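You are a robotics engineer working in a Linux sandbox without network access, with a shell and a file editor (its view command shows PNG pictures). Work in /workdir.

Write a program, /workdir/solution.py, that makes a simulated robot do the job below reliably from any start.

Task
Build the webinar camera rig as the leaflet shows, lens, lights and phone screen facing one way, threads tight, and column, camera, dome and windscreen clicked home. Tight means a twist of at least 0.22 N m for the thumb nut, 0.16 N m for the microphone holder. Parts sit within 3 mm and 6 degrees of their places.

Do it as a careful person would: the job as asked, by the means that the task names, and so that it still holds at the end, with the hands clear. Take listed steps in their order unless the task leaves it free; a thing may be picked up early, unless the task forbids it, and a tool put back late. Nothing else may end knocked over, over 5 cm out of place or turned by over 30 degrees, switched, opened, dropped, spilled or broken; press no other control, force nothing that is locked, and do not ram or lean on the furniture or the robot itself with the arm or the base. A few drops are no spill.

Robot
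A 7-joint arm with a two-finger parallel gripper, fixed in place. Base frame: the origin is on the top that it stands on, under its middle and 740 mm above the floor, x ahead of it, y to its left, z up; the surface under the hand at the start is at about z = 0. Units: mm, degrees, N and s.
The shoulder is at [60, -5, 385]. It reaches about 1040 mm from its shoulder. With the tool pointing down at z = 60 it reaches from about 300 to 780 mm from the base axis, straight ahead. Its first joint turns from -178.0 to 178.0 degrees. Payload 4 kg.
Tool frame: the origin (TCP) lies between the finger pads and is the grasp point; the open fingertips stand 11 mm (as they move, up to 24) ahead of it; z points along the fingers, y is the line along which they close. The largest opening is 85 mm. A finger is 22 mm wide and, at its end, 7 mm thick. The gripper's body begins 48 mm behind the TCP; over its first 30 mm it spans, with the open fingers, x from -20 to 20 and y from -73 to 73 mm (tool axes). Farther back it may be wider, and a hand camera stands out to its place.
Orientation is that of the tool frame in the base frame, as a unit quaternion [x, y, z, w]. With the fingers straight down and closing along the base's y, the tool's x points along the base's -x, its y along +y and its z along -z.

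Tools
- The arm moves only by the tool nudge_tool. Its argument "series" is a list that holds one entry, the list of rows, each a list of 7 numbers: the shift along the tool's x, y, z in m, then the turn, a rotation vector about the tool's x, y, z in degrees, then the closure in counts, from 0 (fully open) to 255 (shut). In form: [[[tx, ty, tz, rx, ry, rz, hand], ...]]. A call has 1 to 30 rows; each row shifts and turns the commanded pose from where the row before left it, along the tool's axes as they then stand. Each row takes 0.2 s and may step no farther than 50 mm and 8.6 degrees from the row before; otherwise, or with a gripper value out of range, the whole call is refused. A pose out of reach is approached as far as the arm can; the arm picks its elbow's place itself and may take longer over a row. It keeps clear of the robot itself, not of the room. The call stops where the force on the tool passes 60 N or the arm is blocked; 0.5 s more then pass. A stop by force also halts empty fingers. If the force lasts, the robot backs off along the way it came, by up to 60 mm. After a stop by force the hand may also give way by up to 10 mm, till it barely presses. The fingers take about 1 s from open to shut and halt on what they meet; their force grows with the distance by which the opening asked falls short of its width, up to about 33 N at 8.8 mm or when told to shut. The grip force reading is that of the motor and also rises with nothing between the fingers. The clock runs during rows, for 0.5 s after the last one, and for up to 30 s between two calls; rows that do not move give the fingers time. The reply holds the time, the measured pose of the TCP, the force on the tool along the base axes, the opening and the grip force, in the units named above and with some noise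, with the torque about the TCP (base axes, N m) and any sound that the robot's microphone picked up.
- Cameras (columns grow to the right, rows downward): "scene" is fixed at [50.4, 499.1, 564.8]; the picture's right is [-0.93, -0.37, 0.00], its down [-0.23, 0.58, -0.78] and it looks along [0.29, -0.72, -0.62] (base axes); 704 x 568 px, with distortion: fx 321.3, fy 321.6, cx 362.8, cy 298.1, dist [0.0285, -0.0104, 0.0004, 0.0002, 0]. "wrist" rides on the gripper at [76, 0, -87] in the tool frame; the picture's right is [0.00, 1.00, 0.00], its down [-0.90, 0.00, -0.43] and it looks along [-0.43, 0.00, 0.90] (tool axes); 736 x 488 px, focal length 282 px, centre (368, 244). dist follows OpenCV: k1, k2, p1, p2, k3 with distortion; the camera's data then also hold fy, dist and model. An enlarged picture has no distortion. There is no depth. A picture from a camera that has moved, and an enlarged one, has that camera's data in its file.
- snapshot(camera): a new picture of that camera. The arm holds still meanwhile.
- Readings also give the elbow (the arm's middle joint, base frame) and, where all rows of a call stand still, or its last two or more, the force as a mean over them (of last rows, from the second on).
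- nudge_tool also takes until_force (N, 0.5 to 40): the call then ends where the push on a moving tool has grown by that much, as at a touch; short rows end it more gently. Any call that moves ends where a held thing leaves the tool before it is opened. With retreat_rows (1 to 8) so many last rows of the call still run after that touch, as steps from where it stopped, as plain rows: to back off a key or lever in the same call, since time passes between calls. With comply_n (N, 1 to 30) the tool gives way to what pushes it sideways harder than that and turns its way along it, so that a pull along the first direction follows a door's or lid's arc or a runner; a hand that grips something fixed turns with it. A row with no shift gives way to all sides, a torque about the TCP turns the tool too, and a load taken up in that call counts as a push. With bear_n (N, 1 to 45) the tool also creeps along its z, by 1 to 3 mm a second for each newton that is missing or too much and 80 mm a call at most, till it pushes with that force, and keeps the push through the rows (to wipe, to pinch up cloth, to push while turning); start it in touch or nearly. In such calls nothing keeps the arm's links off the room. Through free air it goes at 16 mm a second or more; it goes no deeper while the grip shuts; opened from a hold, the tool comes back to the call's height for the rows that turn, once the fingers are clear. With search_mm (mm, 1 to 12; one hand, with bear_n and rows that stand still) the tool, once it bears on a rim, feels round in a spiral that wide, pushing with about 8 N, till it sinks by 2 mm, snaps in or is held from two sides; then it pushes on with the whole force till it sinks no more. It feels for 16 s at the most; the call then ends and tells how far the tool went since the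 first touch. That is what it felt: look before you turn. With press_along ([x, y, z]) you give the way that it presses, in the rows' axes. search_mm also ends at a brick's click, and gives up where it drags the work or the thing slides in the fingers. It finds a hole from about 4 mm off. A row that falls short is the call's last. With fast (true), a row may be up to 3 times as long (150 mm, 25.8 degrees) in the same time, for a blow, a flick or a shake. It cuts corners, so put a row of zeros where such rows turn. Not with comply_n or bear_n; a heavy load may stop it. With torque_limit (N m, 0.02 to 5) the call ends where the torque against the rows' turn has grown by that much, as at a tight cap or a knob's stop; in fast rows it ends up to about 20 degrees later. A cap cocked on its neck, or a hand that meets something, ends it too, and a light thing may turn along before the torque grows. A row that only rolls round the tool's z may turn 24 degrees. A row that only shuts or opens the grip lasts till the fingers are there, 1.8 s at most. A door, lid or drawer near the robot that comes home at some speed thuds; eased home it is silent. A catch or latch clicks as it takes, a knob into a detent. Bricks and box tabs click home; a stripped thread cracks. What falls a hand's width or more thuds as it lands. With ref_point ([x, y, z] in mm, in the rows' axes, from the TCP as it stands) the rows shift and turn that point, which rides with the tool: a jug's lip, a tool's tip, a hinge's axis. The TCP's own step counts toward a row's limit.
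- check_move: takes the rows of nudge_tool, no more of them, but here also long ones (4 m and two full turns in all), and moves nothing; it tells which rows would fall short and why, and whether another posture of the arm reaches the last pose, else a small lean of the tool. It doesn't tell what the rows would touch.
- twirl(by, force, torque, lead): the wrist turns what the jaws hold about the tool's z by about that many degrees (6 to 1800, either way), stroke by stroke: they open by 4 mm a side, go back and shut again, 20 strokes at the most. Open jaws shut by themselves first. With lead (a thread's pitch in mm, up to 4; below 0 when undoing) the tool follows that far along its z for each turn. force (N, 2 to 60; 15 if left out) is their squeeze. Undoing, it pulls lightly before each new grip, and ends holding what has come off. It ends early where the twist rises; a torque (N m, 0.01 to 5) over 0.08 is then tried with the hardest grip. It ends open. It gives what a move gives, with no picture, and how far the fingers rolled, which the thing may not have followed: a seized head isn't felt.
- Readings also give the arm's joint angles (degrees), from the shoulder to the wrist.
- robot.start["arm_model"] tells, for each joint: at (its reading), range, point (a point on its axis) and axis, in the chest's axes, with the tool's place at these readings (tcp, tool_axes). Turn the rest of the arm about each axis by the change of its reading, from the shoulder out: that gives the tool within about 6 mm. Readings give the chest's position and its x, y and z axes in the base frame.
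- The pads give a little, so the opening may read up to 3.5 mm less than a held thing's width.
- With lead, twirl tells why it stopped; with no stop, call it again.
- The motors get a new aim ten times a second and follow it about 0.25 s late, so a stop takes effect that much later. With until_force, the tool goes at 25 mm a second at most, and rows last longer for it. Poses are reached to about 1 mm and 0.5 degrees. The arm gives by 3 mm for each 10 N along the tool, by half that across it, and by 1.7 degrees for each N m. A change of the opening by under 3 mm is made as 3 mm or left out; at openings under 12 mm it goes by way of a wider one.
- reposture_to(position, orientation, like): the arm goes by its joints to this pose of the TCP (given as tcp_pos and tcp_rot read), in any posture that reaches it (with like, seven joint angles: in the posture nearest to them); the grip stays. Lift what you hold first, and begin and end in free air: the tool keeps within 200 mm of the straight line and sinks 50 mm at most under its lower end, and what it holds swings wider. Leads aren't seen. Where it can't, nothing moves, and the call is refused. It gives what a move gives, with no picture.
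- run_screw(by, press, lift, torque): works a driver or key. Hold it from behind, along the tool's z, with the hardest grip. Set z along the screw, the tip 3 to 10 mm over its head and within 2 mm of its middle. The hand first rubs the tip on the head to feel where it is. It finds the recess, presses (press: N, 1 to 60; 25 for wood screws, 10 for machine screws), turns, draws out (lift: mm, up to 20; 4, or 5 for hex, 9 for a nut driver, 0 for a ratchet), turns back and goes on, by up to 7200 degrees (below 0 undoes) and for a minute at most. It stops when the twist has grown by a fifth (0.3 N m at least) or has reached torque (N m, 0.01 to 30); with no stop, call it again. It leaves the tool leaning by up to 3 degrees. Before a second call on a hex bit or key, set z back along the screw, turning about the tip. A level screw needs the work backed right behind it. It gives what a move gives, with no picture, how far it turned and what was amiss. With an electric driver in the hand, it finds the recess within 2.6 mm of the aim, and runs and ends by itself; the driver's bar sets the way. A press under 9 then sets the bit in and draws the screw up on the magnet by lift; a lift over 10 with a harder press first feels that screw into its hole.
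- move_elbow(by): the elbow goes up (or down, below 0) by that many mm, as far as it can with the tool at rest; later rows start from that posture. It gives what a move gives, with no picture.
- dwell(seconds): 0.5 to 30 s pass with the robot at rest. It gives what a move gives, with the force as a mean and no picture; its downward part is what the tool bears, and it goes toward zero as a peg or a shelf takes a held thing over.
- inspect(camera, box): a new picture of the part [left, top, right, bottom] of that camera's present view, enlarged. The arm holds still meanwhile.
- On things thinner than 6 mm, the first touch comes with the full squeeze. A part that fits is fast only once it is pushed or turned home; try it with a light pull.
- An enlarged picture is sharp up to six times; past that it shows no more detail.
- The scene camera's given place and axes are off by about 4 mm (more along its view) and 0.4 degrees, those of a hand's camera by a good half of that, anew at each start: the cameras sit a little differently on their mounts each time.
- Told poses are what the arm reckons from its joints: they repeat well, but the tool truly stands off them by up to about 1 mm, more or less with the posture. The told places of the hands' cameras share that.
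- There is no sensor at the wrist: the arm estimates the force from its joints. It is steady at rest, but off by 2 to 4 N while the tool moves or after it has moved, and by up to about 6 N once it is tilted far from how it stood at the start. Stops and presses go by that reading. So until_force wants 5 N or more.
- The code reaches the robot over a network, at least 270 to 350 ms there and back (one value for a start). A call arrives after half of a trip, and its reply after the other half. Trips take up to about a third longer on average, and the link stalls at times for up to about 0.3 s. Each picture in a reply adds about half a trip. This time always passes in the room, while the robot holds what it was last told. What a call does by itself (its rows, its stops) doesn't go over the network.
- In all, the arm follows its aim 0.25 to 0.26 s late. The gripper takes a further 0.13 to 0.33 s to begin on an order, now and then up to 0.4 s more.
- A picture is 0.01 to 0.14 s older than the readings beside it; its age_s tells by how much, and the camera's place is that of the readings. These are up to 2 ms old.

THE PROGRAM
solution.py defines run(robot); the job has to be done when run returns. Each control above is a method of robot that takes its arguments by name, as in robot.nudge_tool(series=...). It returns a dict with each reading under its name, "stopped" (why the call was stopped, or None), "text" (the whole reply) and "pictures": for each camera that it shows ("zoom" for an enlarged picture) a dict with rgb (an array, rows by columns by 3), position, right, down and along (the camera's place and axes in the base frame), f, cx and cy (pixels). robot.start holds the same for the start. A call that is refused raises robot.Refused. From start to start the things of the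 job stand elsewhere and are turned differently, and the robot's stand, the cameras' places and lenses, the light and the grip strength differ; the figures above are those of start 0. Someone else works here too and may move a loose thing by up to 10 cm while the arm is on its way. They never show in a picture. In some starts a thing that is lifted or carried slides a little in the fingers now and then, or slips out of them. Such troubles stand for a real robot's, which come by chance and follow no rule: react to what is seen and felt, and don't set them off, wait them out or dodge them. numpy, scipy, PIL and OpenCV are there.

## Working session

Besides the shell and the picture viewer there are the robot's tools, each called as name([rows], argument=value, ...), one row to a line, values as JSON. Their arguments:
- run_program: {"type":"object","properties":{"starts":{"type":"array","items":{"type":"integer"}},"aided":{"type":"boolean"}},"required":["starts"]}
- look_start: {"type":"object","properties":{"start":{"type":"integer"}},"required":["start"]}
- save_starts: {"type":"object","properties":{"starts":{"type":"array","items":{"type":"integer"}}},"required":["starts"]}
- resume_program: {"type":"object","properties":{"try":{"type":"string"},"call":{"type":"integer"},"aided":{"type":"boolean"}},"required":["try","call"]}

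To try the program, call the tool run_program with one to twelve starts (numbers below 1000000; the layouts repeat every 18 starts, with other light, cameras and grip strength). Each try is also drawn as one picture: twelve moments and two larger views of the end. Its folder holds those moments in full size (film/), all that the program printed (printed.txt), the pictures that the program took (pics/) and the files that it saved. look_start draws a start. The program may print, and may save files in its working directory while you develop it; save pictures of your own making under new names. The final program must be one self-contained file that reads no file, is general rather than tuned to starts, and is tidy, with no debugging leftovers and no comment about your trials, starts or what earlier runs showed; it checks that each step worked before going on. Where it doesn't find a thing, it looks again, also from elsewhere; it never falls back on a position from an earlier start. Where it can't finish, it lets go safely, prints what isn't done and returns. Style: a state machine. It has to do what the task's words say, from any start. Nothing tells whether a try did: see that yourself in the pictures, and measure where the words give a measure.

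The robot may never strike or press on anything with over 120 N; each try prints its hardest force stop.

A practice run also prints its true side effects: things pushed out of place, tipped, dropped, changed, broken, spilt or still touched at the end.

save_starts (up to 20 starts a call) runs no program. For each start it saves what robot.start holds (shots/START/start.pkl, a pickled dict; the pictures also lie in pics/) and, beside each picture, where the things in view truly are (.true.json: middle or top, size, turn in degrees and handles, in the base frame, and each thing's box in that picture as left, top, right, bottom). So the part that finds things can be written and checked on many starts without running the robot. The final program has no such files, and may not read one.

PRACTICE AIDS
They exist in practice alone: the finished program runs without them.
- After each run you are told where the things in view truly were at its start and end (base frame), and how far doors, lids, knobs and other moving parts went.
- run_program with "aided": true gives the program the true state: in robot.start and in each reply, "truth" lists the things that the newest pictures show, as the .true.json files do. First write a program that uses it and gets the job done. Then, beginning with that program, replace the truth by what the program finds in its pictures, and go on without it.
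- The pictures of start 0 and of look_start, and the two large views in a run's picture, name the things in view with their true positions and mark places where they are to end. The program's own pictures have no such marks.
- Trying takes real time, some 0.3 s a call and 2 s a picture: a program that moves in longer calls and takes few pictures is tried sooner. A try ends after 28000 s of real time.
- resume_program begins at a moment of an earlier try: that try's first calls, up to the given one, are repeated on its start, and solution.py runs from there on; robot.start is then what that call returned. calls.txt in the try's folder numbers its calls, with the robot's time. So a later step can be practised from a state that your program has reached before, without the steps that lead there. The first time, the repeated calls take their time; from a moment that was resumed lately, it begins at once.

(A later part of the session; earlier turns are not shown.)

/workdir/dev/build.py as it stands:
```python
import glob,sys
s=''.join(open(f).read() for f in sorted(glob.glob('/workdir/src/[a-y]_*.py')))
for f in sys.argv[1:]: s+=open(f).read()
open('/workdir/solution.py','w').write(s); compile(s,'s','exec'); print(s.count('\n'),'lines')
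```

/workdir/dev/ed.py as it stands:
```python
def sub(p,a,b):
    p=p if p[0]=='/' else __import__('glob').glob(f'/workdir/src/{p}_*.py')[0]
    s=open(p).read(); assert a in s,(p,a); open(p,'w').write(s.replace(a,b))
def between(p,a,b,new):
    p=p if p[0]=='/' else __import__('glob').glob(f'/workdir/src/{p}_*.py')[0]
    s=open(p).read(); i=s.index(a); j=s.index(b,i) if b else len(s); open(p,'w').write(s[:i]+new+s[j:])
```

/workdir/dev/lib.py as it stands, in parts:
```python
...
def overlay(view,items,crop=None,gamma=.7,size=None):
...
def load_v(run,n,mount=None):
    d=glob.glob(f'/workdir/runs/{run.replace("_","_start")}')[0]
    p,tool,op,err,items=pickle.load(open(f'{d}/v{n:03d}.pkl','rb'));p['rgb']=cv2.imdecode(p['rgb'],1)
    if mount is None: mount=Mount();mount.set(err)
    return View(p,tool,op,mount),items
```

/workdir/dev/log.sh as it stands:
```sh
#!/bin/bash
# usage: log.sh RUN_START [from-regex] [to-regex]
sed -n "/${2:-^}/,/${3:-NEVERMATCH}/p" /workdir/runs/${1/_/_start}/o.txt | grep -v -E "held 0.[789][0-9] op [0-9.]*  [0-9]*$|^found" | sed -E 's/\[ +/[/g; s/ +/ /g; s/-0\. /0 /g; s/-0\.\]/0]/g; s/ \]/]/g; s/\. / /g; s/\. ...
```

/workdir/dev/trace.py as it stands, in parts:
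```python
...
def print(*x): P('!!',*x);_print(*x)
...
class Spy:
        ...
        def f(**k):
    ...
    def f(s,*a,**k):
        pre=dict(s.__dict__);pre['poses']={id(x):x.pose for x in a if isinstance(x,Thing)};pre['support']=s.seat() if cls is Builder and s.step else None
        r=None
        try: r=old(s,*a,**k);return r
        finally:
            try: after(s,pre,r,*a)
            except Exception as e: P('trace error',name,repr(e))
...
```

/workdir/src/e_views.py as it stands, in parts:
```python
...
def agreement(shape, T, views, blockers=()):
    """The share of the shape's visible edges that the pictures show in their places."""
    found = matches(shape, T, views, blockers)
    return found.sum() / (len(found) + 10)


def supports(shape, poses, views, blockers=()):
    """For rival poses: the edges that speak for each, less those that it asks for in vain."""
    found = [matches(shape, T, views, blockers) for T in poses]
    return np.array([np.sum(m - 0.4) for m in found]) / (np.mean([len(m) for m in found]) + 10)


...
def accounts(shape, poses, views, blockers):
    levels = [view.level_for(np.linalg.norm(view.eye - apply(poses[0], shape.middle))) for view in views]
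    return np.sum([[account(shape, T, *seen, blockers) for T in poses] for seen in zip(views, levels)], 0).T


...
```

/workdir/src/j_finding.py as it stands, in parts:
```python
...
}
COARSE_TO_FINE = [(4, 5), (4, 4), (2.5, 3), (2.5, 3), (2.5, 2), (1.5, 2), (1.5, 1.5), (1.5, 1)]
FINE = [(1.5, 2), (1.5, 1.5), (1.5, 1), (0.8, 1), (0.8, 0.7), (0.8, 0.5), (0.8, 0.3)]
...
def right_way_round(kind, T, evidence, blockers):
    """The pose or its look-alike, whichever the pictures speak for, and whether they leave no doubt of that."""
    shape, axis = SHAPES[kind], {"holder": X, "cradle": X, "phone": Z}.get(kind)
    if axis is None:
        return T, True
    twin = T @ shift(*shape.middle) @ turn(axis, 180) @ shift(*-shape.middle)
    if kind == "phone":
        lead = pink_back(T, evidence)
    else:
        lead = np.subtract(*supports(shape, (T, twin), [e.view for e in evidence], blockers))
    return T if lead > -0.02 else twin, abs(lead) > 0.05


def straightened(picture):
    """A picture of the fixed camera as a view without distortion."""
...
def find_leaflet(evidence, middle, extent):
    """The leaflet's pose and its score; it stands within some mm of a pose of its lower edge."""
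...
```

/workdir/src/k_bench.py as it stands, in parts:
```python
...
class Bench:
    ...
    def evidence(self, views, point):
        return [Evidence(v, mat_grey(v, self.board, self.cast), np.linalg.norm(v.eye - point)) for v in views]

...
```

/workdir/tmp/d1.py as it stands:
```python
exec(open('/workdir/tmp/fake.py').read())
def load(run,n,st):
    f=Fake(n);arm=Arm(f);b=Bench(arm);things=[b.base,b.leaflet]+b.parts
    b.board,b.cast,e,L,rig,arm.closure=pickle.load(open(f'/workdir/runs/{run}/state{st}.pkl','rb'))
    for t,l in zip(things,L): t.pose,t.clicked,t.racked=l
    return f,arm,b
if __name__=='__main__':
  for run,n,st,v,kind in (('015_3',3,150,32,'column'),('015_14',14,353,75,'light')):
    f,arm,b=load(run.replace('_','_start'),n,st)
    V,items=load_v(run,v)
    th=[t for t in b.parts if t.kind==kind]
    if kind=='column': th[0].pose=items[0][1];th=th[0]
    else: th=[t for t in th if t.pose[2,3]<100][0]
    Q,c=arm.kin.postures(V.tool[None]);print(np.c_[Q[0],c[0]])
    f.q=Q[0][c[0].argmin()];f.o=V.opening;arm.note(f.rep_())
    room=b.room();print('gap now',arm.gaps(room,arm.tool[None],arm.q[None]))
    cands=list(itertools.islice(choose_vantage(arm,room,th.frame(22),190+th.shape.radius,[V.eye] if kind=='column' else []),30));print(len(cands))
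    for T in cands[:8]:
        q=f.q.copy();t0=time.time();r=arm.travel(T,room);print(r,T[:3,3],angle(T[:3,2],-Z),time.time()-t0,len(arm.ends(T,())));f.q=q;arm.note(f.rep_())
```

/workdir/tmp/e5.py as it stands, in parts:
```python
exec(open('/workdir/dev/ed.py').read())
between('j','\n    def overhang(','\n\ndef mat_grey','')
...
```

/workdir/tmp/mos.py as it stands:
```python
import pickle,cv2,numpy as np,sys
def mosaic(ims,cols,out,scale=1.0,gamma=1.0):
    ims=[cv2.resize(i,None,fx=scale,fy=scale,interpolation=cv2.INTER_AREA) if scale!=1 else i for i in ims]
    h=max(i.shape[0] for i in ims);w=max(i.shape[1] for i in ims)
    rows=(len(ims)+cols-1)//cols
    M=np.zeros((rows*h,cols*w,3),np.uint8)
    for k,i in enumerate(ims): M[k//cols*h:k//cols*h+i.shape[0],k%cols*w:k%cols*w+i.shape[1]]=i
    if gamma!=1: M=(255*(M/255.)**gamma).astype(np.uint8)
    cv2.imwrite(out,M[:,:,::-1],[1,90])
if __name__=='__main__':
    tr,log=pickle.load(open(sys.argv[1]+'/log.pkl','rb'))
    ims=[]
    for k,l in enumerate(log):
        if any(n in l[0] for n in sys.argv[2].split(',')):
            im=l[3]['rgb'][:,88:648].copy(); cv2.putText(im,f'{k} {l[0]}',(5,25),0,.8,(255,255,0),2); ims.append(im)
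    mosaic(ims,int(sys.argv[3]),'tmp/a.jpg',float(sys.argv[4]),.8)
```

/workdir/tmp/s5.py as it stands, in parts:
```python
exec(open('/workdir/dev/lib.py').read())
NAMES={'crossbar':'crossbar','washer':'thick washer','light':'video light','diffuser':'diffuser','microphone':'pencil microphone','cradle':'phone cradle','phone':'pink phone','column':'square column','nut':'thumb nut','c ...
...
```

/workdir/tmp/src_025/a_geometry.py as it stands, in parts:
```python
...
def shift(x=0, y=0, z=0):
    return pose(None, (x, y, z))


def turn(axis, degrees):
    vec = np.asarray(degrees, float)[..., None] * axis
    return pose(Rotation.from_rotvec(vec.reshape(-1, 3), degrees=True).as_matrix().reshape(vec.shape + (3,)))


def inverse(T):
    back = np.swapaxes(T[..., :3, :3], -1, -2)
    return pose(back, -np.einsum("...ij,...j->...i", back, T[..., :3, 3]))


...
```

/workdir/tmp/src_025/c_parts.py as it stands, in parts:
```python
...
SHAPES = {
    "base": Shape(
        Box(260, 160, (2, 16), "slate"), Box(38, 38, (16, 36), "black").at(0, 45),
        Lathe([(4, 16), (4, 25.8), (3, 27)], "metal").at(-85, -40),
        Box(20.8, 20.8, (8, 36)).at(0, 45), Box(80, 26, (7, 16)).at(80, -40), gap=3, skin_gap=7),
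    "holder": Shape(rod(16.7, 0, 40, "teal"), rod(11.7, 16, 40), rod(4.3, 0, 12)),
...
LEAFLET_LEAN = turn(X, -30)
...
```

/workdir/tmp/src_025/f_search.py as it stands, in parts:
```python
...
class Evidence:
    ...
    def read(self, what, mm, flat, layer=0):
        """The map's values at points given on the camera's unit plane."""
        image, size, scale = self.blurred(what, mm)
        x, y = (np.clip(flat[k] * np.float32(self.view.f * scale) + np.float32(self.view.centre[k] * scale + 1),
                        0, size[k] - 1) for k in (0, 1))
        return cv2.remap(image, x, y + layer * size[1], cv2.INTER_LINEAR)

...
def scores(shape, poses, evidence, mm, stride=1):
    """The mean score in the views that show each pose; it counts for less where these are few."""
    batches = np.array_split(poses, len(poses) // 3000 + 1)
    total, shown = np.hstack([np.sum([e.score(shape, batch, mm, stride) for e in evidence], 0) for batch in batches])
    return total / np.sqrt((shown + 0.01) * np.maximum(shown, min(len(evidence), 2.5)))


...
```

```bash
cd /workdir && export OMP_NUM_THREADS=1; cat > tmp/x3.py <<'EOF'
exec(open('/workdir/dev/lib.py').read())
import re
for kind,axis,c in (('light',Z,(0,0,45)),('camera',Y,(0,0,29))):
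 for what in ('seat','exam'):
  out=[]
  for d in sorted(glob.glob('/workdir/runs/02[35]_start*')):
    ns=sorted(int(f.split('/v')[1][:3]) for f in glob.glob(d+f'/v*_{what}_{kind}.jpg'))
    for n in ns:
        if n-1 in ns or n+1 not in ns: continue
        run=d.split('/')[-1].replace('start','');L=[load_v(run,k) for k in (n,n+1)];views=[l[0] for l in L];T=L[0][1][0][1];shape=SHAPES[kind]
        twin=T@shift(*c)@turn(axis,180)@shift(*-np.array(c))
        s=np.subtract(*supports(shape,(T,twin),views));e,l=accounts(shape,(T,twin),views,())
        out.append((round(s,2),round((e[0]-e[1])/l.mean(),2),run,n))
  print(kind,what,len(out),[tuple(map(str,o)) for o in sorted(out)[:7]])
EOF
timeout 500 python3 tmp/x3.py
```

```text
light seat 23 [('0.14', '0.28', '025_58', '94'), ('0.2', '0.21', '023_49', '71'), ('0.21', '0.24', '025_55', '66'), ('0.22', '0.39', '025_58', '82'), ('0.25', '0.77', '023_53', '85'), ('0.26', '0.69', '023_53', '73'), ('0.27', '0.27', '025_57', '70')]
light exam 71 [('0.06', '0.23', '025_58', '53'), ('0.07', '-0.04', '025_55', '98'), ('0.07', '0.01', '025_54', '86'), ('0.08', '-0.02', '025_55', '93'), ('0.08', '-0.01', '023_53', '75'), ('0.08', '-0.0', '025_58', '72'), ('0.08', '0.03', '023_53', '67')]
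camera seat 12 [('0.05', '0.05', '023_51', '42'), ('0.06', '0.07', '023_53', '58'), ('0.07', '0.09', '023_49', '50'), ('0.07', '0.1', '025_56', '59'), ('0.08', '0.09', '025_57', '50'), ('0.08', '0.12', '025_58', '43'), ('0.09', '0.12', '025_54', '58')]
camera exam 15 [('-0.08', '-0.07', '025_57', '40'), ('0.05', '0.09', '023_53', '47'), ('0.06', '0.07', '023_50', '41'), ('0.07', '0.11', '023_53', '51'), ('0.07', '0.12', '025_58', '37'), ('0.08', '0.09', '025_56', '51'), ('0.08', '0.09', '025_57', '45')]
```

```bash
cd /workdir && export OMP_NUM_THREADS=1; cat > tmp/e6.py <<'EOF'
exec(open('/workdir/dev/ed.py').read())
sub('j','''    shape, axis = SHAPES[kind], {"holder": X, "cradle": X, "phone": Z}.get(kind)
    if axis is None:
        return T, True
    twin = T @ shift(*shape.middle) @ turn(axis, 180) @ shift(*-shape.middle)
''','''    if kind not in LOOK_ALIKES:
        return T, True
    shape, twin = SHAPES[kind], T @ LOOK_ALIKES[kind]
''')
sub('j','''COARSE_TO_FINE = [''','''LOOK_ALIKES = {"holder": shift(z=40) @ turn(X, 180), "cradle": shift(z=34) @ turn(X, 180),
               "camera": shift(z=58) @ turn(Y, 180), "light": turn(Z, 180), "phone": turn(Z, 180)}
COARSE_TO_FINE = [''')
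EOF
python3 tmp/e6.py; python3 dev/build.py dev/trace.py; timeout 100 python3 tmp/x1.py 025_57 40 | tail -2
```

```text
2961 lines
  rival 0.21 rate 0.61 misfit 0.00 agree 0.60 [-280.5  152.8   37.3] [ 27. 178.  -0.] [266. 951.]
again rate 0.72 misfit 0.00 agree 0.70 [-280.5  152.8   35.4] [ -0.  -0. -17.] [382. 965.]
```

run_program(starts=[73,60,61,62,63,64])

```text
start 73: the program ran to its end; ended at 1693 s after 672 calls; force stops 0; side effects: none; picture: runs/026_start73/film.png
truly, at the start (base frame, mm): crossbar middle [290.0, 507.0, 29.0], turned 180.0 degrees; thick washer middle [480.0, 510.0, 19.0], turned 180.0 degrees; video light middle [28.0, 577.0, 17.0], turned -153.0 degrees; diffuser middle [80.0, 515.0, 41.0], turned 180.0 degrees; video light middle [51.0, 390.0, 20.0], turned -12.0 degrees; diffuser middle [-30.0, 515.0, 41.0], turned 180.0 degrees; pencil microphone middle [313.0, 241.0, 52.0], turned 103.0 degrees; phone cradle middle [80.0, 310.0, 25.0], turned 180.0 degrees; pink phone middle [-30.0, 310.0, 75.0], turned 180.0 degrees; square column middle [574.0, 556.0, 19.0], turned 90.0 degrees; thumb nut middle [712.0, 530.0, 10.0], turned 92.0 degrees; small camera middle [716.0, 436.0, 28.0], turned 29.0 degrees; signal dome middle [551.0, 461.0, 17.0], turned 70.0 degrees; microphone holder middle [550.0, 357.0, 28.0], turned -140.0 degrees; foam windscreen middle [679.0, 307.0, 29.0], turned -102.0 degrees; rig parts board middle [290.0, 395.0, 15.0], turned 180.0 degrees
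truly, at the end (base frame, mm): crossbar middle [290.0, 335.0, 149.0], turned -180.0 degrees; thick washer middle [290.0, 305.0, 153.0], turned -165.0 degrees; video light middle [175.0, 305.0, 178.0], turned -180.0 degrees; diffuser middle [406.0, 310.0, 197.0], turned -2.0 degrees; video light middle [405.0, 306.0, 178.0], turned 178.0 degrees; diffuser middle [175.0, 309.0, 197.0], turned -180.0 degrees; pencil microphone middle [375.0, 390.0, 84.0], turned -119.0 degrees; phone cradle middle [211.0, 390.0, 32.0], turned 179.0 degrees; pink phone middle [210.0, 390.0, 91.0], turned 180.0 degrees; square column middle [290.0, 305.0, 90.0], turned 0.0 degrees; thumb nut middle [290.0, 305.0, 164.0], turned -6.0 degrees; small camera middle [289.0, 371.0, 169.0], turned -179.0 degrees; signal dome middle [290.0, 363.0, 202.0], turned 171.0 degrees; microphone holder middle [375.0, 390.0, 44.0], turned -67.0 degrees; foam windscreen middle [375.0, 390.0, 123.0], turned 142.0 degrees; rig parts board middle [290.0, 395.0, 15.0], turned 180.0 degrees
left light: the part has left the fingers
left light: the part has slipped out
right light: no clear way with the part
The rig is built.

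start 60: the program ran to its end; ended at 1531 s after 618 calls; force stops 0; side effects: none; picture: runs/026_start60/film.png
truly, at the start (base frame, mm): crossbar middle [390.0, 457.0, 29.0], turned 180.0 degrees; thick washer middle [580.0, 460.0, 19.0], turned 180.0 degrees; video light middle [219.0, 386.0, 29.0], turned -105.0 degrees; diffuser middle [180.0, 465.0, 41.0], turned 180.0 degrees; video light middle [107.0, 394.0, 27.0], turned 96.0 degrees; diffuser middle [70.0, 465.0, 41.0], turned 180.0 degrees; pencil microphone middle [523.0, 139.0, 25.0], turned 125.0 degrees; phone cradle middle [-32.0, 362.0, 23.0], turned 12.0 degrees; pink phone middle [70.0, 260.0, 75.0], turned 180.0 degrees; square column middle [666.0, 500.0, 21.0], turned 102.0 degrees; thumb nut middle [811.0, 439.0, 10.0], turned -55.0 degrees; small camera middle [658.0, 206.0, 36.0], turned 121.0 degrees; signal dome middle [578.0, 324.0, 17.0], turned -119.0 degrees; microphone holder middle [700.0, 333.0, 28.0], turned -32.0 degrees; foam windscreen middle [757.0, 254.0, 29.0], turned 38.0 degrees
truly, at the end (base frame, mm): crossbar middle [391.0, 285.0, 149.0], turned -180.0 degrees; video light middle [506.0, 255.0, 178.0], turned 179.0 degrees; diffuser middle [507.0, 260.0, 197.0], turned -1.0 degrees; video light middle [276.0, 255.0, 178.0], turned -180.0 degrees; diffuser middle [276.0, 260.0, 197.0], turned -180.0 degrees; pencil microphone middle [476.0, 341.0, 84.0], turned 178.0 degrees; phone cradle middle [310.0, 340.0, 32.0], turned 1.0 degrees; pink phone middle [310.0, 340.0, 91.0], turned 180.0 degrees; square column middle [390.0, 255.0, 90.0], turned 0.0 degrees; thumb nut middle [390.0, 255.0, 164.0], turned -174.0 degrees; small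 camera middle [391.0, 321.0, 169.0], turned -180.0 degrees; signal dome middle [391.0, 313.0, 202.0], turned 129.0 degrees; microphone holder middle [475.0, 340.0, 44.0], turned 114.0 degrees; foam windscreen middle [476.0, 341.0, 123.0], turned -138.0 degrees
cradle: the part has moved
The rig is built.

start 61: the program ran to its end; ended at 1471 s after 621 calls; force stops 0; side effects: none; picture: runs/026_start61/film.png
truly, at the start (base frame, mm): crossbar middle [578.0, -139.0, 29.0], turned 45.0 degrees; thick washer middle [445.0, -276.0, 19.0], turned 45.0 degrees; video light middle [806.0, 220.0, 19.0], turned -134.0 degrees; diffuser middle [732.0, 3.0, 41.0], turned 45.0 degrees; video light middle [753.0, 116.0, 33.0], turned -45.0 degrees; diffuser middle [810.0, 81.0, 41.0], turned 45.0 degrees; pencil microphone middle [242.0, -242.0, 52.0], turned 43.0 degrees; phone cradle middle [588.0, 124.0, 25.0], turned 61.0 degrees; pink phone middle [665.0, 226.0, 75.0], turned 45.0 degrees; square column middle [352.0, -149.0, 23.0], turned 130.0 degrees; thumb nut middle [259.0, -339.0, 17.0], turned -179.0 degrees; small camera middle [198.0, -142.0, 36.0], turned -15.0 degrees; signal dome middle [331.0, -405.0, 17.0], turned 49.0 degrees; microphone holder middle [268.0, -88.0, 28.0], turned -162.0 degrees; foam windscreen middle [386.0, -252.0, 29.0], turned 147.0 degrees; rig parts board middle [498.0, -60.0, 15.0], turned 45.0 degrees
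truly, at the end (base frame, mm): crossbar middle [456.0, -18.0, 149.0], turned 45.0 degrees; thick washer middle [436.0, 3.0, 153.0], turned 44.0 degrees; video light middle [516.0, 84.0, 178.0], turned 44.0 degrees; diffuser middle [356.0, -81.0, 197.0], turned -135.0 degrees; video light middle [353.0, -78.0, 178.0], turned 45.0 degrees; diffuser middle [520.0, 81.0, 197.0], turned -136.0 degrees; pencil microphone middle [436.0, -117.0, 84.0], turned 60.0 degrees; phone cradle middle [550.0, 0.0, 32.0], turned 45.0 degrees; pink phone middle [550.0, 0.0, 91.0], turned 45.0 degrees; square column middle [435.0, 3.0, 90.0], turned -45.0 degrees; thumb nut middle [435.0, 3.0, 164.0], turned -17.0 degrees; small camera middle [481.0, -43.0, 169.0], turned 44.0 degrees; signal dome middle [476.0, -38.0, 202.0], turned -47.0 degrees; microphone holder middle [435.0, -117.0, 44.0], turned -87.0 degrees; foam windscreen middle [436.0, -117.0, 123.0], turned 119.0 degrees; rig parts board middle [499.0, -60.0, 15.0], turned 45.0 degrees
right light: the part has moved
right light: the part isn't to be seen
The rig is built.

start 62: the program ran to its end; ended at 1656 s after 647 calls; force stops 0; side effects: none; picture: runs/026_start62/film.png
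truly, at the start (base frame, mm): crossbar middle [507.0, 310.0, 29.0], turned 90.0 degrees; thick washer middle [510.0, 120.0, 19.0], turned 90.0 degrees; video light middle [573.0, 519.0, 18.0], turned 72.0 degrees; diffuser middle [515.0, 520.0, 41.0], turned 90.0 degrees; video light middle [360.0, 619.0, 20.0], turned 103.0 degrees; diffuser middle [515.0, 630.0, 41.0], turned 90.0 degrees; pencil microphone middle [237.0, 248.0, 52.0], turned 151.0 degrees; phone cradle middle [420.0, 730.0, 23.0], turned 29.0 degrees; pink phone middle [310.0, 630.0, 75.0], turned 90.0 degrees; square column middle [479.0, -5.0, 24.0], turned -29.0 degrees; thumb nut middle [339.0, 21.0, 17.0], turned -23.0 degrees; small camera middle [224.0, 25.0, 28.0], turned 108.0 degrees; signal dome middle [405.0, -54.0, 17.0], turned -132.0 degrees; microphone holder middle [349.0, 97.0, 28.0], turned 136.0 degrees; foam windscreen middle [572.0, -71.0, 25.0], turned -84.0 degrees; rig base middle [350.0, 310.0, 26.0], turned 90.0 degrees
truly, at the end (base frame, mm): crossbar middle [335.0, 310.0, 149.0], turned 90.0 degrees; thick washer middle [305.0, 310.0, 153.0], turned -38.0 degrees; video light middle [306.0, 194.0, 178.0], turned 91.0 degrees; diffuser middle [310.0, 194.0, 197.0], turned 91.0 degrees; video light middle [305.0, 425.0, 178.0], turned 91.0 degrees; diffuser middle [310.0, 425.0, 197.0], turned -89.0 degrees; pencil microphone middle [391.0, 225.0, 84.0], turned -40.0 degrees; phone cradle middle [390.0, 390.0, 32.0], turned -90.0 degrees; pink phone middle [390.0, 390.0, 91.0], turned 90.0 degrees; square column middle [305.0, 310.0, 90.0], turned 1.0 degrees; thumb nut middle [305.0, 310.0, 164.0], turned -86.0 degrees; small camera middle [371.0, 310.0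, 169.0], turned 90.0 degrees; signal dome middle [363.0, 310.0, 202.0], turned -21.0 degrees; microphone holder middle [390.0, 225.0, 44.0], turned 99.0 degrees; foam windscreen middle [391.0, 225.0, 123.0], turned 93.0 degrees; rig base middle [350.0, 310.0, 26.0], turned 90.0 degrees
camera: the part has left the fingers
camera: the part has slipped out
The rig is built.

start 63: the program ran to its end; ended at 1519 s after 601 calls; force stops 0; side effects: none; picture: runs/026_start63/film.png
truly, at the start (base frame, mm): crossbar middle [390.0, 507.0, 29.0], turned 180.0 degrees; thick washer middle [580.0, 510.0, 19.0], turned 180.0 degrees; video light middle [-28.0, 421.0, 17.0], turned 40.0 degrees; diffuser middle [180.0, 515.0, 41.0], turned 180.0 degrees; video light middle [133.0, 371.0, 20.0], turned 158.0 degrees; diffuser middle [70.0, 515.0, 41.0], turned 180.0 degrees; pencil microphone middle [487.0, 237.0, 52.0], turned -11.0 degrees; phone cradle middle [180.0, 310.0, 25.0], turned 180.0 degrees; pink phone middle [70.0, 310.0, 75.0], turned 180.0 degrees; square column middle [687.0, 359.0, 23.0], turned -16.0 degrees; thumb nut middle [761.0, 454.0, 17.0], turned -53.0 degrees; small camera middle [587.0, 390.0, 36.0], turned 131.0 degrees; signal dome middle [840.0, 319.0, 9.0], turned 53.0 degrees; microphone holder middle [719.0, 238.0, 28.0], turned 159.0 degrees; foam windscreen middle [742.0, 542.0, 29.0], turned 63.0 degrees; rig parts board middle [390.0, 395.0, 15.0], turned 180.0 degrees
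truly, at the end (base frame, mm): crossbar middle [390.0, 336.0, 149.0], turned -180.0 degrees; video light middle [275.0, 306.0, 178.0], turned -179.0 degrees; diffuser middle [505.0, 310.0, 197.0], turned 0.0 degrees; video light middle [505.0, 305.0, 178.0], turned -180.0 degrees; diffuser middle [275.0, 311.0, 197.0], turned 1.0 degrees; pencil microphone middle [475.0, 391.0, 84.0], turned 95.0 degrees; phone cradle middle [310.0, 390.0, 32.0], turned -180.0 degrees; pink phone middle [310.0, 389.0, 91.0], turned 180.0 degrees; thumb nut middle [390.0, 305.0, 164.0], turned 129.0 degrees; small camera middle [390.0, 371.0, 169.0], turned -180.0 degrees; signal dome middle [390.0, 364.0, 202.0], turned -5.0 degrees; microphone holder middle [475.0, 390.0, 44.0], turned 134.0 degrees; foam windscreen middle [475.0, 391.0, 123.0], turned -75.0 degrees; rig parts board middle [390.0, 395.0, 15.0], turned 180.0 degrees; rig base middle [390.0, 350.0, 26.0], turned -180.0 degrees
The rig is built.

start 64: the program ran to its end; ended at 1503 s after 674 calls; force stops 0; side effects: none; picture: runs/026_start64/film.png
truly, at the start (base frame, mm): crossbar middle [390.0, 507.0, 29.0], turned -180.0 degrees; thick washer middle [580.0, 510.0, 19.0], turned -180.0 degrees; video light middle [162.0, 573.0, 18.0], turned -171.0 degrees; diffuser middle [180.0, 515.0, 41.0], turned -180.0 degrees; video light middle [74.0, 357.0, 20.0], turned 150.0 degrees; diffuser middle [70.0, 515.0, 41.0], turned -180.0 degrees; pencil microphone middle [641.0, 321.0, 52.0], turned 131.0 degrees; phone cradle middle [190.0, 353.0, 25.0], turned 18.0 degrees; pink phone middle [70.0, 310.0, 75.0], turned -180.0 degrees; square column middle [574.0, 453.0, 27.0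], turned 120.0 degrees; thumb nut middle [711.0, 397.0, 17.0], turned 69.0 degrees; small camera middle [647.0, 549.0, 36.0], turned -56.0 degrees; signal dome middle [560.0, 317.0, 17.0], turned -30.0 degrees; microphone holder middle [700.0, 269.0, 28.0], turned 94.0 degrees; foam windscreen middle [837.0, 312.0, 18.0], turned 94.0 degrees; rig base middle [390.0, 350.0, 26.0], turned -180.0 degrees
truly, at the end (base frame, mm): crossbar middle [390.0, 335.0, 149.0], turned -180.0 degrees; thick washer middle [390.0, 305.0, 153.0], turned 15.0 degrees; video light middle [276.0, 304.0, 178.0], turned -178.0 degrees; diffuser middle [506.0, 310.0, 197.0], turned 0.0 degrees; video light middle [505.0, 306.0, 178.0], turned -180.0 degrees; diffuser middle [276.0, 308.0, 197.0], turned 2.0 degrees; pencil microphone middle [475.0, 390.0, 84.0], turned -75.0 degrees; phone cradle middle [311.0, 391.0, 32.0], turned 0.0 degrees; pink phone middle [312.0, 391.0, 91.0], turned 180.0 degrees; square column middle [390.0, 305.0, 90.0], turned 0.0 degrees; thumb nut middle [390.0, 305.0, 164.0], turned -132.0 degrees; small camera middle [390.0, 370.0, 169.0], turned -179.0 degrees; signal dome middle [390.0, 363.0, 202.0], turned 136.0 degrees; microphone holder middle [475.0, 390.0, 44.0], turned 178.0 degrees; foam windscreen middle [475.0, 390.0, 123.0], turned 62.0 degrees; rig base middle [390.0, 350.0, 26.0], turned 180.0 degrees
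phone: the part sits 4.1 mm aside, 0.5 mm high and 2.9 degrees askew
The rig is built.
```

```bash
cd /workdir && export OMP_NUM_THREADS=1; cp -r src tmp/src_026; for s in 73 60 61 62 63 64; do f=runs/026_start$s/o.txt; echo "S$s snaps $(grep -c 'heard: snap' $f) twirls: $(grep twirl $f | sed -E 's/.*F=\[[^]]*\]//' | cut -c1-110 | tr '\n' ';') plans $(grep -c '  plan' $f) notin $(grep -c 'NOT IN' $f)"; grep -h "REFUSED\|heard: [^s]" $f | cut -c1-260; done; W=160 dev/log.sh 026_73 "== left light" "== left diff"
```

```text
S73 snaps 4 twirls:   fingers rolled: 880.0 | strokes: 6; the twist at the wrist rose to the torque asked for fingers rolled: 183.0 | strokes: 4;  fingers rolled: 960.0 | strokes: 6;  fingers rolled: 720.0 | strokes: 5; the twist at the wrist rose to the torque asked for fingers rolled: 483.0 | strokes: 5; plans 22 notin 0
   REFUSED reposture_to it found no way there; nothing moved [ 39.6  47.1   5.   37.6  -3.5  95.6 -65.9] [105.1  33.4  -7.3  94.6  36.6 104.5 -61.6]
   REFUSED reposture_to it found no way there; nothing moved [ 74.3  39.8  -1.4  68.1  17.7 100.1 -63.7] [105.1  33.4  -7.3  94.6  36.6 104.5 -61.6]
S60 snaps 4 twirls:   fingers rolled: 790.0 | strokes: 5; the twist at the wrist rose to the torque asked for fingers rolled: 271.0 | strokes: 4;  fingers rolled: 1000.0 | strokes: 6;  fingers rolled: 720.0 | strokes: 5; the twist at the wrist rose to the torque asked for fingers rolled: 461.0 | strokes: 5; plans 19 notin 0
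S61 snaps 4 twirls:   fingers rolled: 970.0 | strokes: 6; the twist at the wrist rose to the torque asked for fingers rolled: 96.0 | strokes: 3;  fingers rolled: 970.0 | strokes: 6;  fingers rolled: 720.0 | strokes: 5; the twist at the wrist rose to the torque asked for fingers rolled: 490.0 | strokes: 5; plans 18 notin 1
S62 snaps 4 twirls:   fingers rolled: 830.0 | strokes: 6; the twist at the wrist rose to the torque asked for fingers rolled: 219.0 | strokes: 4;  fingers rolled: 890.0 | strokes: 6;  fingers rolled: 720.0 | strokes: 5; the twist at the wrist rose to the torque asked for fingers rolled: 553.0 | strokes: 6; plans 19 notin 0
   REFUSED reposture_to it found no way there; nothing moved [ 26.5  34.3  38.1 112.5 149.5 -43.4   0.5] [ 29.2  46.2 -12.7  89.9 -10.1  68.9 146. ]
   REFUSED reposture_to it found no way there; nothing moved [ 26.5  34.3  38.1 112.5 149.5 -43.4   0.5] [ 26.6  40.   10.1 100.8  69.3  14.6  73.4]
   REFUSED reposture_to it found no way there; nothing moved [ 25.5  36.9  21.6 106.2 109.8 -12.4  36.3] [ 26.6  40.   10.1 100.8  69.3  14.6  73.4]
S63 snaps 4 twirls:   fingers rolled: 840.0 | strokes: 6; the twist at the wrist rose to the torque asked for fingers rolled: 219.0 | strokes: 4;  fingers rolled: 920.0 | strokes: 6;  fingers rolled: 720.0 | strokes: 5; the twist at the wrist rose to the torque asked for fingers rolled: 513.0 | strokes: 5; plans 17 notin 0
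S64 snaps 4 twirls:   fingers rolled: 1030.0 | strokes: 6; the twist at the wrist rose to the torque asked for fingers rolled: 32.0 | strokes: 2;  fingers rolled: 890.0 | strokes: 6;  fingers rolled: 720.0 | strokes: 5; the twist at the wrist rose to the torque asked for fingers rolled: 553.0 | strokes: 6; plans 20 notin 0
== left light call 255 base [0 0 0][0 0 0] t 847.20 cpu 265 real 1535
 examine light 0.75 [239 6 19] tilt 90 [-0.4 -0.9 0.8][1.8 -0.1 -0.1] [53 54]
 plan rest 1.87 tilt 0>0 w 74.0 slack 7.0 at [0 8 41] [-272 -20.5 20.3] cpu 272
 confirm True 0.84 [0.1 -0.1 0.6][0.4 -0.2 0] 55
 held 0.81 op 74.10 [0.2 0 0.3][0.1 -1.4 -0.1] 57
 examine light 0.70 [-272 16 21] tilt 89 [0 0.6 0.9][-0.3 -1 0] [58 59]
 plan final 3.55 tilt 44>45 w 74.0 slack 7.0 at [0 11 41.9] cpu 278
 confirm True 0.78 [-0.3 -0.1 -1.1][-0.7 0.6 0] 60
 #289 [] t=939 h=76.7 F=[0.8 -0.1 1.3] row 6: the held thing left the tool 
!! left light: the part has left the fingers
!! left light: the part has slipped out
 look_for light 0.60 [-281 17 45] tilt 180
 examine light 0.65 [-281 17 45] tilt 180 [0.1 0.1 0.2][0 0.2 0.1] [62 63]
 plan rest 3.19 tilt 45>45 w 74.0 slack 7.0 at [0 8.9 43.1] [-88.4 -122.2 20.2] cpu 296
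 confirm True 0.78 [0 0 0.4][-0.1 0.1 0] 64
 held 0.68 op 74.10 65
 held SLID 0.88 op 74.10 [0.5 0 -1.1][0.1 -4.8 0.1] 66
 #317 [5] t=1002 h=2.4 F=[-1.2 0.5 -0.9] row 7: TOUCH 
 examine light 0.72 [-121 -103 20] tilt 89 [1 -0.9 -3.8][-0.7 -0.5 0] [67 68]
 plan final 3.71 tilt 44>45 w 74.0 slack 7.0 at [0 11 41.9] cpu 300
 confirm True 0.78 [0.3 0.3 -0.2][0 -0.3 -0.2] 69
 held SLID 0.87 op 74.10 [-0.8 -0.2 0.7][-1.9 1.6 -1] 71
 aligned: seat moved [0 0.2 -0.1] off [0.3 0.5 20][0 0 0.1]
 #345 [7] t=1053 h=1.2 F=[-0.2 2.5 2.1] row 10: TOUCH 
 inserted [0 1.2 1.3][0.6 0.2 0.3] 
 seat True 0.76 [0.3 0.2 1.1][0.6 -0.2 -2.1] [73 74]
== right light call 352 base [0 0 0][0 0 0] t 1059.60 cpu 318 real 1852
 examine light 0.80 [263 -184 16] tilt 102 [-0.9 1.8 1.2][-1.6 -0.8 0.4] [75 76]
 LEAFLET moved [58.6 -50.2 0.1][0 0.1 42.8]
 plan rest 2.03 tilt 13>0 w 74.0 slack 7.0 at [0 12 41] [-83.5 -112 20.2] cpu 325
 confirm True 0.83 [0.3 -0.3 -0.1][0.4 0.2 0] 77
 #369 [5] t=1116 h=-0.4 F=[-1.7 -1.7 0.8] row 8: TOUCH 
 examine light 0.72 [-121 -112 20] tilt 89 [0.7 0.2 -0.2][0.1 -0.7 0.1] [80 81]
 LEAFLET moved [-58.4 50 -0.1][0 -0.1 -43.8]
 plan rest 5.30 tilt 15>75 w 56.0 slack 7.0 at [22.5 15.9 45] [-274.2 -31.6 45.3] cpu 332
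 confirm True 0.84 [0.1 -0.2 0.4][0.3 0.5 0] 82
 examine light 0.67 [-256 0 46] tilt 90 [-0.3 0.1 0.2][0 0.3 0.2] [85 86]
 plan final 9.56 tilt 30>90 w 56.0 slack 7.0 at [46 -9.4 45] cpu 338
 confirm True 0.76 [0 0.1 -0.2][0 -0.1 0] 87
 REFUSED reposture_to it found no way there; nothing moved [39.6 47.1 5 37.6 -3.5 95.6 -65.9] [105.1 33.4 -7.3 94.6 36.6 104.5 -61.6]
 REFUSED reposture_to it found no way there; nothing moved [74.3 39.8 -1.4 68.1 17.7 100.1 -63.7] [105.1 33.4 -7.3 94.6 36.6 104.5 -61.6]
!! right light: no clear way with the part
 held 0.69 op 56.10 89
 held 0.69 op 56.10 90
 #414 [5] t=1209 h=0.4 F=[-1.0 -0.2 1.0] row 8: TOUCH 
 examine light 0.64 [-96 -112 45] tilt 90 [0.3 -0.2 -0.8][-0.2 0.3 -0.9] [91 92]
 plan rest 2.70 tilt 0>0 w 56.0 slack 7.0 at [27.5 0 45] [-245.7 -39.6 45.3] cpu 347
 confirm True 0.76 [-0.1 0.2 0.1][0.1 -0.2 0.1] 93
 #433 [5] t=1244 h=-0.0 F=[-1.0 0.1 -0.3] row 8: TOUCH 
 examine light 0.66 [-264 -8 45] tilt 90 [0 0.5 0.1][0.2 0.2 -0.2] [96 97]
 plan final 4.04 tilt 60>30 w 14.0 slack 7.0 at [5.3 5 68.1] cpu 351
 confirm True 0.85 [0.2 -0.1 0][-0.2 -0.4 0.2] 98
 aligned: seat moved [0.6 -0.2 0.1] off [0.2 0.6 19.9][0.1 -0.1 0.2]
 #459 [7] t=1292 h=0.1 F=[-0.8 1.4 0.3] row 10: TOUCH 
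 inserted [-0.3 -0.1 0][0.2 0.2 -0.2] 
 seat True 0.74 [0.4 -0.6 0][0 -0.1 -0.2] [102 103]
== left diffuser call 466 base [0 0 0][0 0 0] t 1299.30 cpu 370 real 2196
```

```bash
cd /workdir && W=160 dev/log.sh 026_64 "== phone" "== end";  W=160 dev/log.sh 026_61 "== right light" "== left diff"; W=160 dev/log.sh 026_62 "== camera" "== dome"
```

```text
== phone call 528 base [0 0 0][0 0 0] t 1249.40 cpu 278 real 2028
 plan final 3.58 tilt 45>45 w 66.0 slack 7.0 at [0 -5.1 58.8] cpu 280
 confirm True 0.70 [0.1 -0.8 0.2][-0.2 -0.1 0] 115
 held 0.61 op 66.00 116
 held 0.63 op 66.00 117
 aligned: seat moved [0.3 -0.1 0] off [-0.3 -0.4 28.3][0 0.4 -0.4]
 inserted [0.8 -0.5 -0.2][0.1 0 0.1] 
 seat True 0.73 [1 -0.5 0.5][2.8 0.5 0.7] [118 119]
!! phone: the part sits 4.1 mm aside 0.5 mm high and 2.9 degrees askew
 plan final 4.04 tilt 42>45 w 66.0 slack 7.0 at [0 -8.7 62.4] cpu 282
 confirm True 0.72 [0.7 0.7 -0.3][0.3 -0.5 -0.2] 120
 held 0.63 op 66.00 121
 held 0.64 op 66.00 122
 held 0.66 op 66.00 [-0.2 0.2 0.2][-0.2 1.1 -0.8] 123
 held 0.75 op 66.00 [0.2 0 0.3][0.9 0.1 1] 124
 aligned: seat moved [1.4 0.8 -0.1] off [0.3 0.6 28.4][0.2 -0.2 -0.1]
 #578 [7] t=1320 h=0.4 F=[-1.5 2.7 0.5] row 13: TOUCH 
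 inserted [0.8 0.1 0.4][0 0.1 -0.1] 
 seat True 0.70 [1.7 0.5 -0.1][-0.2 0.1 0.7] [125 126]
== windscreen call 585 base [0 0 0][0 0 0] t 1328.80 cpu 285 real 2153
 examine windscreen 0.79 [-446 82 18] tilt 88 [-0.6 0.6 -0.2][-1.2 1 -0.5] [127 128]
 plan rest 3.56 tilt 32>33 w 36.0 slack 7.0 at [17.1 0 13.3] [85.8 -109.5 26.9] cpu 310
 confirm True 0.83 [0.3 -0.5 -0.5][0.2 -0.1 0.2] 129
 examine windscreen 0.77 [99 -125 25] tilt 87 [4.9 5.5 -1.5][3.2 1.9 -0.1] [132 133]
 plan final 6.87 tilt 57>30 w 36.0 slack 7.0 at [14.2 0 18] cpu 317
 confirm True 0.73 [-0.1 0 -0.2][0.6 -0.6 -0.2] 134
 held 0.19 op 16.30 135
 held 0.17 op 16.30 136
 held 0.27 op 16.30 [-0.6 -0.3 -0.2][0.9 0.9 -0.5] 137
 aligned: seat moved [-0.2 -1.3 0.3] off [0.3 -0.2 29.2][-0.4 0.3 -0.1]
 seat True 0.83 [0.1 -0.2 0.9][0.3 -0.2 0] [138 139]
 #652 [16] t=1476 z=166.4 F=[-1.2 -0.7 15.4] heard: snap
 seat True 0.93 [0.8 0.6 0.9][0.2 -0.2 1.9] [140 141]
== end call 658 base [0 0 0][0 0 0] t 1481.80 cpu 321 real 2398
== right light call 305 base [0 0 0][0 0 0] t 873.30 cpu 194 real 1524
 examine light 0.77 [417 -19 18] tilt 93 [0.3 0.9 -1.1][0.4 0.4 0.5] [65 66]
 plan rest 3.48 tilt 8>15 w 56.0 slack 7.0 at [22.5 15.9 45] [-318.5 -28.7 20.6] cpu 201
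 confirm False 0.12 [0 0 0][0 0 0] 67
!! right light: the part has moved
 examine light 0.38 LOST []
!! right light: the part isn't to be seen
 look_for light 0.79 [506 -37 11] tilt 90
 examine light 0.82 [506 -37 12] tilt 90 [0.1 -0.4 0.4][-0.2 0.1 0.1] [68 69]
 plan rest 4.75 tilt 45>45 w 56.0 slack 7.0 at [26.4 15.6 45] [-318.5 -28.7 20.6] cpu 230
 confirm True 0.91 [0.2 0.7 -0.6][0.3 0 -0.1] 70
 held 0.86 op 55.90 [0.1 -0.1 -0.6][-0.3 2.2 -0.2] 72
 #350 [5] t=1002 h=-0.5 F=[0.8 1.4 2.0] row 8: TOUCH 
 examine light 0.73 [-328 -65 20] tilt 90 [-0.2 -0.4 0.2][-0.9 1.2 0.3] [73 74]
 plan final 3.45 tilt 45>45 w 74.0 slack 7.0 at [0 11 41.9] cpu 236
 confirm True 0.80 [-0.2 -0.1 0.2][0.9 -1.4 0.1] 75
 aligned: seat moved [0.1 0.9 0] off [0.2 0.5 20.2][0.2 0.1 -0.2]
 #379 [7] t=1058 h=0.0 F=[-0.1 1.2 1.0] row 10: TOUCH 
 inserted [-0.5 -0.1 0.1][0.1 0 -0.1] 
 seat True 0.71 [-0.4 0.6 -1.1][0.4 0.4 -0.1] [79 80]
== left diffuser call 386 base [0 0 0][0 0 0] t 1066.00 cpu 248 real 1803
== camera call 206 base [0 0 0][0 0 0] t 717.80 cpu 195 real 1282
 examine camera 0.73 [-285 171 27] tilt 0 [-0.5 0 -0.3][0 0.7 0.3] [39 40]
 plan final 2.67 tilt 45>45 w 58.0 slack 7.0 at [0 -3.1 38.2] cpu 200
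 confirm True 0.77 [0 -0.1 0.3][-0.4 0 0.1] 41
 held 0.68 op 57.90 42
 #220 [] t=764 h=22.5 F=[2.9 1.1 -0.5] row 4: the held thing left the tool 
!! camera: the part has left the fingers
!! camera: the part has slipped out
 look_for camera 0.66 [-302 204 23] tilt 28
 examine camera 0.76 [-301 204 22] tilt 28 [-0.4 0.8 -0.1][0.3 0.3 0] [43 44]
 plan final 2.46 tilt 43>15 w 58.0 slack 7.0 at [0 -1.7 35.3] cpu 214
 confirm True 0.79 [0.4 -0.2 0.5][-0.6 0.1 0.1] 45
 aligned: seat moved [-0.5 0.3 0.1] off [0.4 -0.7 12.3][-0.1 -0.2 0]
 #257 [7] t=844 h=1.7 F=[0.2 0.3 -0.2] row 7: TOUCH 
 inserted [0.5 0 1.7][0.2 -0.2 0] 
 #258 [32] t=848 h=0.2 F=[-3.0 -5.8 30.2] heard: snap
 seat True 0.75 [-0.2 0 0.7][-0.2 0.1 0.1] [49 50]
== dome call 266 base [0 0 0][0 0 0] t 856.90 cpu 234 real 1497
```

```bash
cd /workdir && grep -c LEAFLET runs/02[3-6]_start*/o.txt | grep -v ":0"; grep -h LEAFLET runs/02[3-6]_start*/o.txt; ls runs/026_start73/pics | grep scene | grep png | tr '\n' ' '; grep -n "snapshot" runs/026_start73/calls.txt | tr '\n' ';' | cut -c1-900
```

```text
runs/023_start52/o.txt:2
runs/024_start53/o.txt:1
runs/026_start73/o.txt:2
  LEAFLET moved [-24.3   3.5  -0.8][-0.1  0.3  3.7]
  LEAFLET moved [23.7 -7.1  1.5][ 0.1 -0.3 -4.4]
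  LEAFLET moved [ 20.1 -25.2   0.1][ 0. -0. -6.]
  LEAFLET moved [ 58.6 -50.2   0.1][ 0.   0.1 42.8]
  LEAFLET moved [-58.4  50.   -0.1][ -0.   -0.1 -43.8]
000_scene.png 012_scene.png 020_scene.png 034_scene.png 040_scene.png 091_scene.png 120_scene.png 143_scene.png 172_scene.png 221_scene.png 249_scene.png 287_scene.png 307_scene.png 318_scene.png 332_scene.png 351_scene.png 385_scene.png 404_scene.png 426_scene.png 451_scene.png 470_scene.png 497_scene.png 526_scene.png 553_scene.png 589_scene.png 613_scene.png 650_scene.png 10:10 16.3 s snapshot;17:17 24.5 s snapshot;29:29 41.9 s snapshot;34:34 79.4 s snapshot;76:76 260.1 s snapshot;103:103 320.0 s snapshot;125:125 380.4 s snapshot;152:152 445.6 s snapshot;196:196 723.0 s snapshot;223:223 791.3 s snapshot;260:260 877.9 s snapshot;280:280 923.0 s snapshot;291:291 940.9 s snapshot;305:305 971.6 s snapshot;324:324 1013.5 s snapshot;357:357 1086.1 s snapshot;376:376 1127.6 s snapshot;398:398 1175.2 s snapshot;421:421 1221.1 s snapshot;440:440 1255.8 s snapshot;467:467 1317.9 s snapshot;496:496 1381.2 s snapshot;523:523 1445.3 s snapshot;559:559 1499.2 s snapshot;583:583 1547.4 s snapshot;620:620 1601.8 s snapshot;
```

```bash
cd /workdir && export OMP_NUM_THREADS=1; cat > tmp/l1.py <<'EOF'
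__name__='x';exec(open('/workdir/tmp/d1.py').read())
from PIL import Image
def scene(d,n):
    j=json.load(open(f'{d}/pics/{n}_scene.json'));j['rgb']=np.array(Image.open(f'{d}/pics/{n}_scene.png').convert('RGB'));return j
if len(sys.argv)>1:
  d='/workdir/runs/026_start73';f,arm,b=load('026_start73',4,352);ims=[]
  for n in ('332','351','385'):
    v=straightened(scene(d,n));ev=b.evidence([v],b.leaflet.middle);before=b.leaflet.pose
    T,m=find_leaflet(ev,before@inverse(LEAFLET_LEAN),105);print(n,m,[scores(b.leaflet.shape,np.array([T,before]),ev,k) for k in (6,3)],[agreement(b.leaflet.shape,x,[v]) for x in (T,before)])
    ims.append(overlay(v,[(b.leaflet.shape,T)],gamma=1))
  cv2.imwrite('/workdir/tmp/a.jpg',np.hstack(ims)[:,:,::-1])
EOF
timeout 200 python3 tmp/l1.py x; cat runs/026_start73/pics/351_scene.json | head -c 600
```

```text
332 1.1104501 [array([1.14, 1.06], dtype=float32), array([1.02, 0.95], dtype=float32)] [np.float64(0.2927277115294968), np.float64(0.23698499524595262)]
351 1.0877804 [array([1.14, 1.07], dtype=float32), array([1.03, 0.96], dtype=float32)] [np.float64(0.2959469713470805), np.float64(0.23569394682713918)]
385 1.3028008 [array([1.28, 0.89], dtype=float32), array([1.29, 0.79], dtype=float32)] [np.float64(0.20258975348743197), np.float64(0.07630661339215382)]
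{"position": [50.2, 649.5, 564.4], "right": [-0.8642, -0.5031, 0.0], "down": [-0.4458, 0.7659, -0.4634], "along": [0.2331, -0.4004, -0.8862], "f": 322.4, "cx": 362.8, "cy": 298.1, "fy": 322.7, "dist": [0.0285, -0.0104, 0.0004, 0.0002, 0], "model": "radial", "age_s": 0.057}
```

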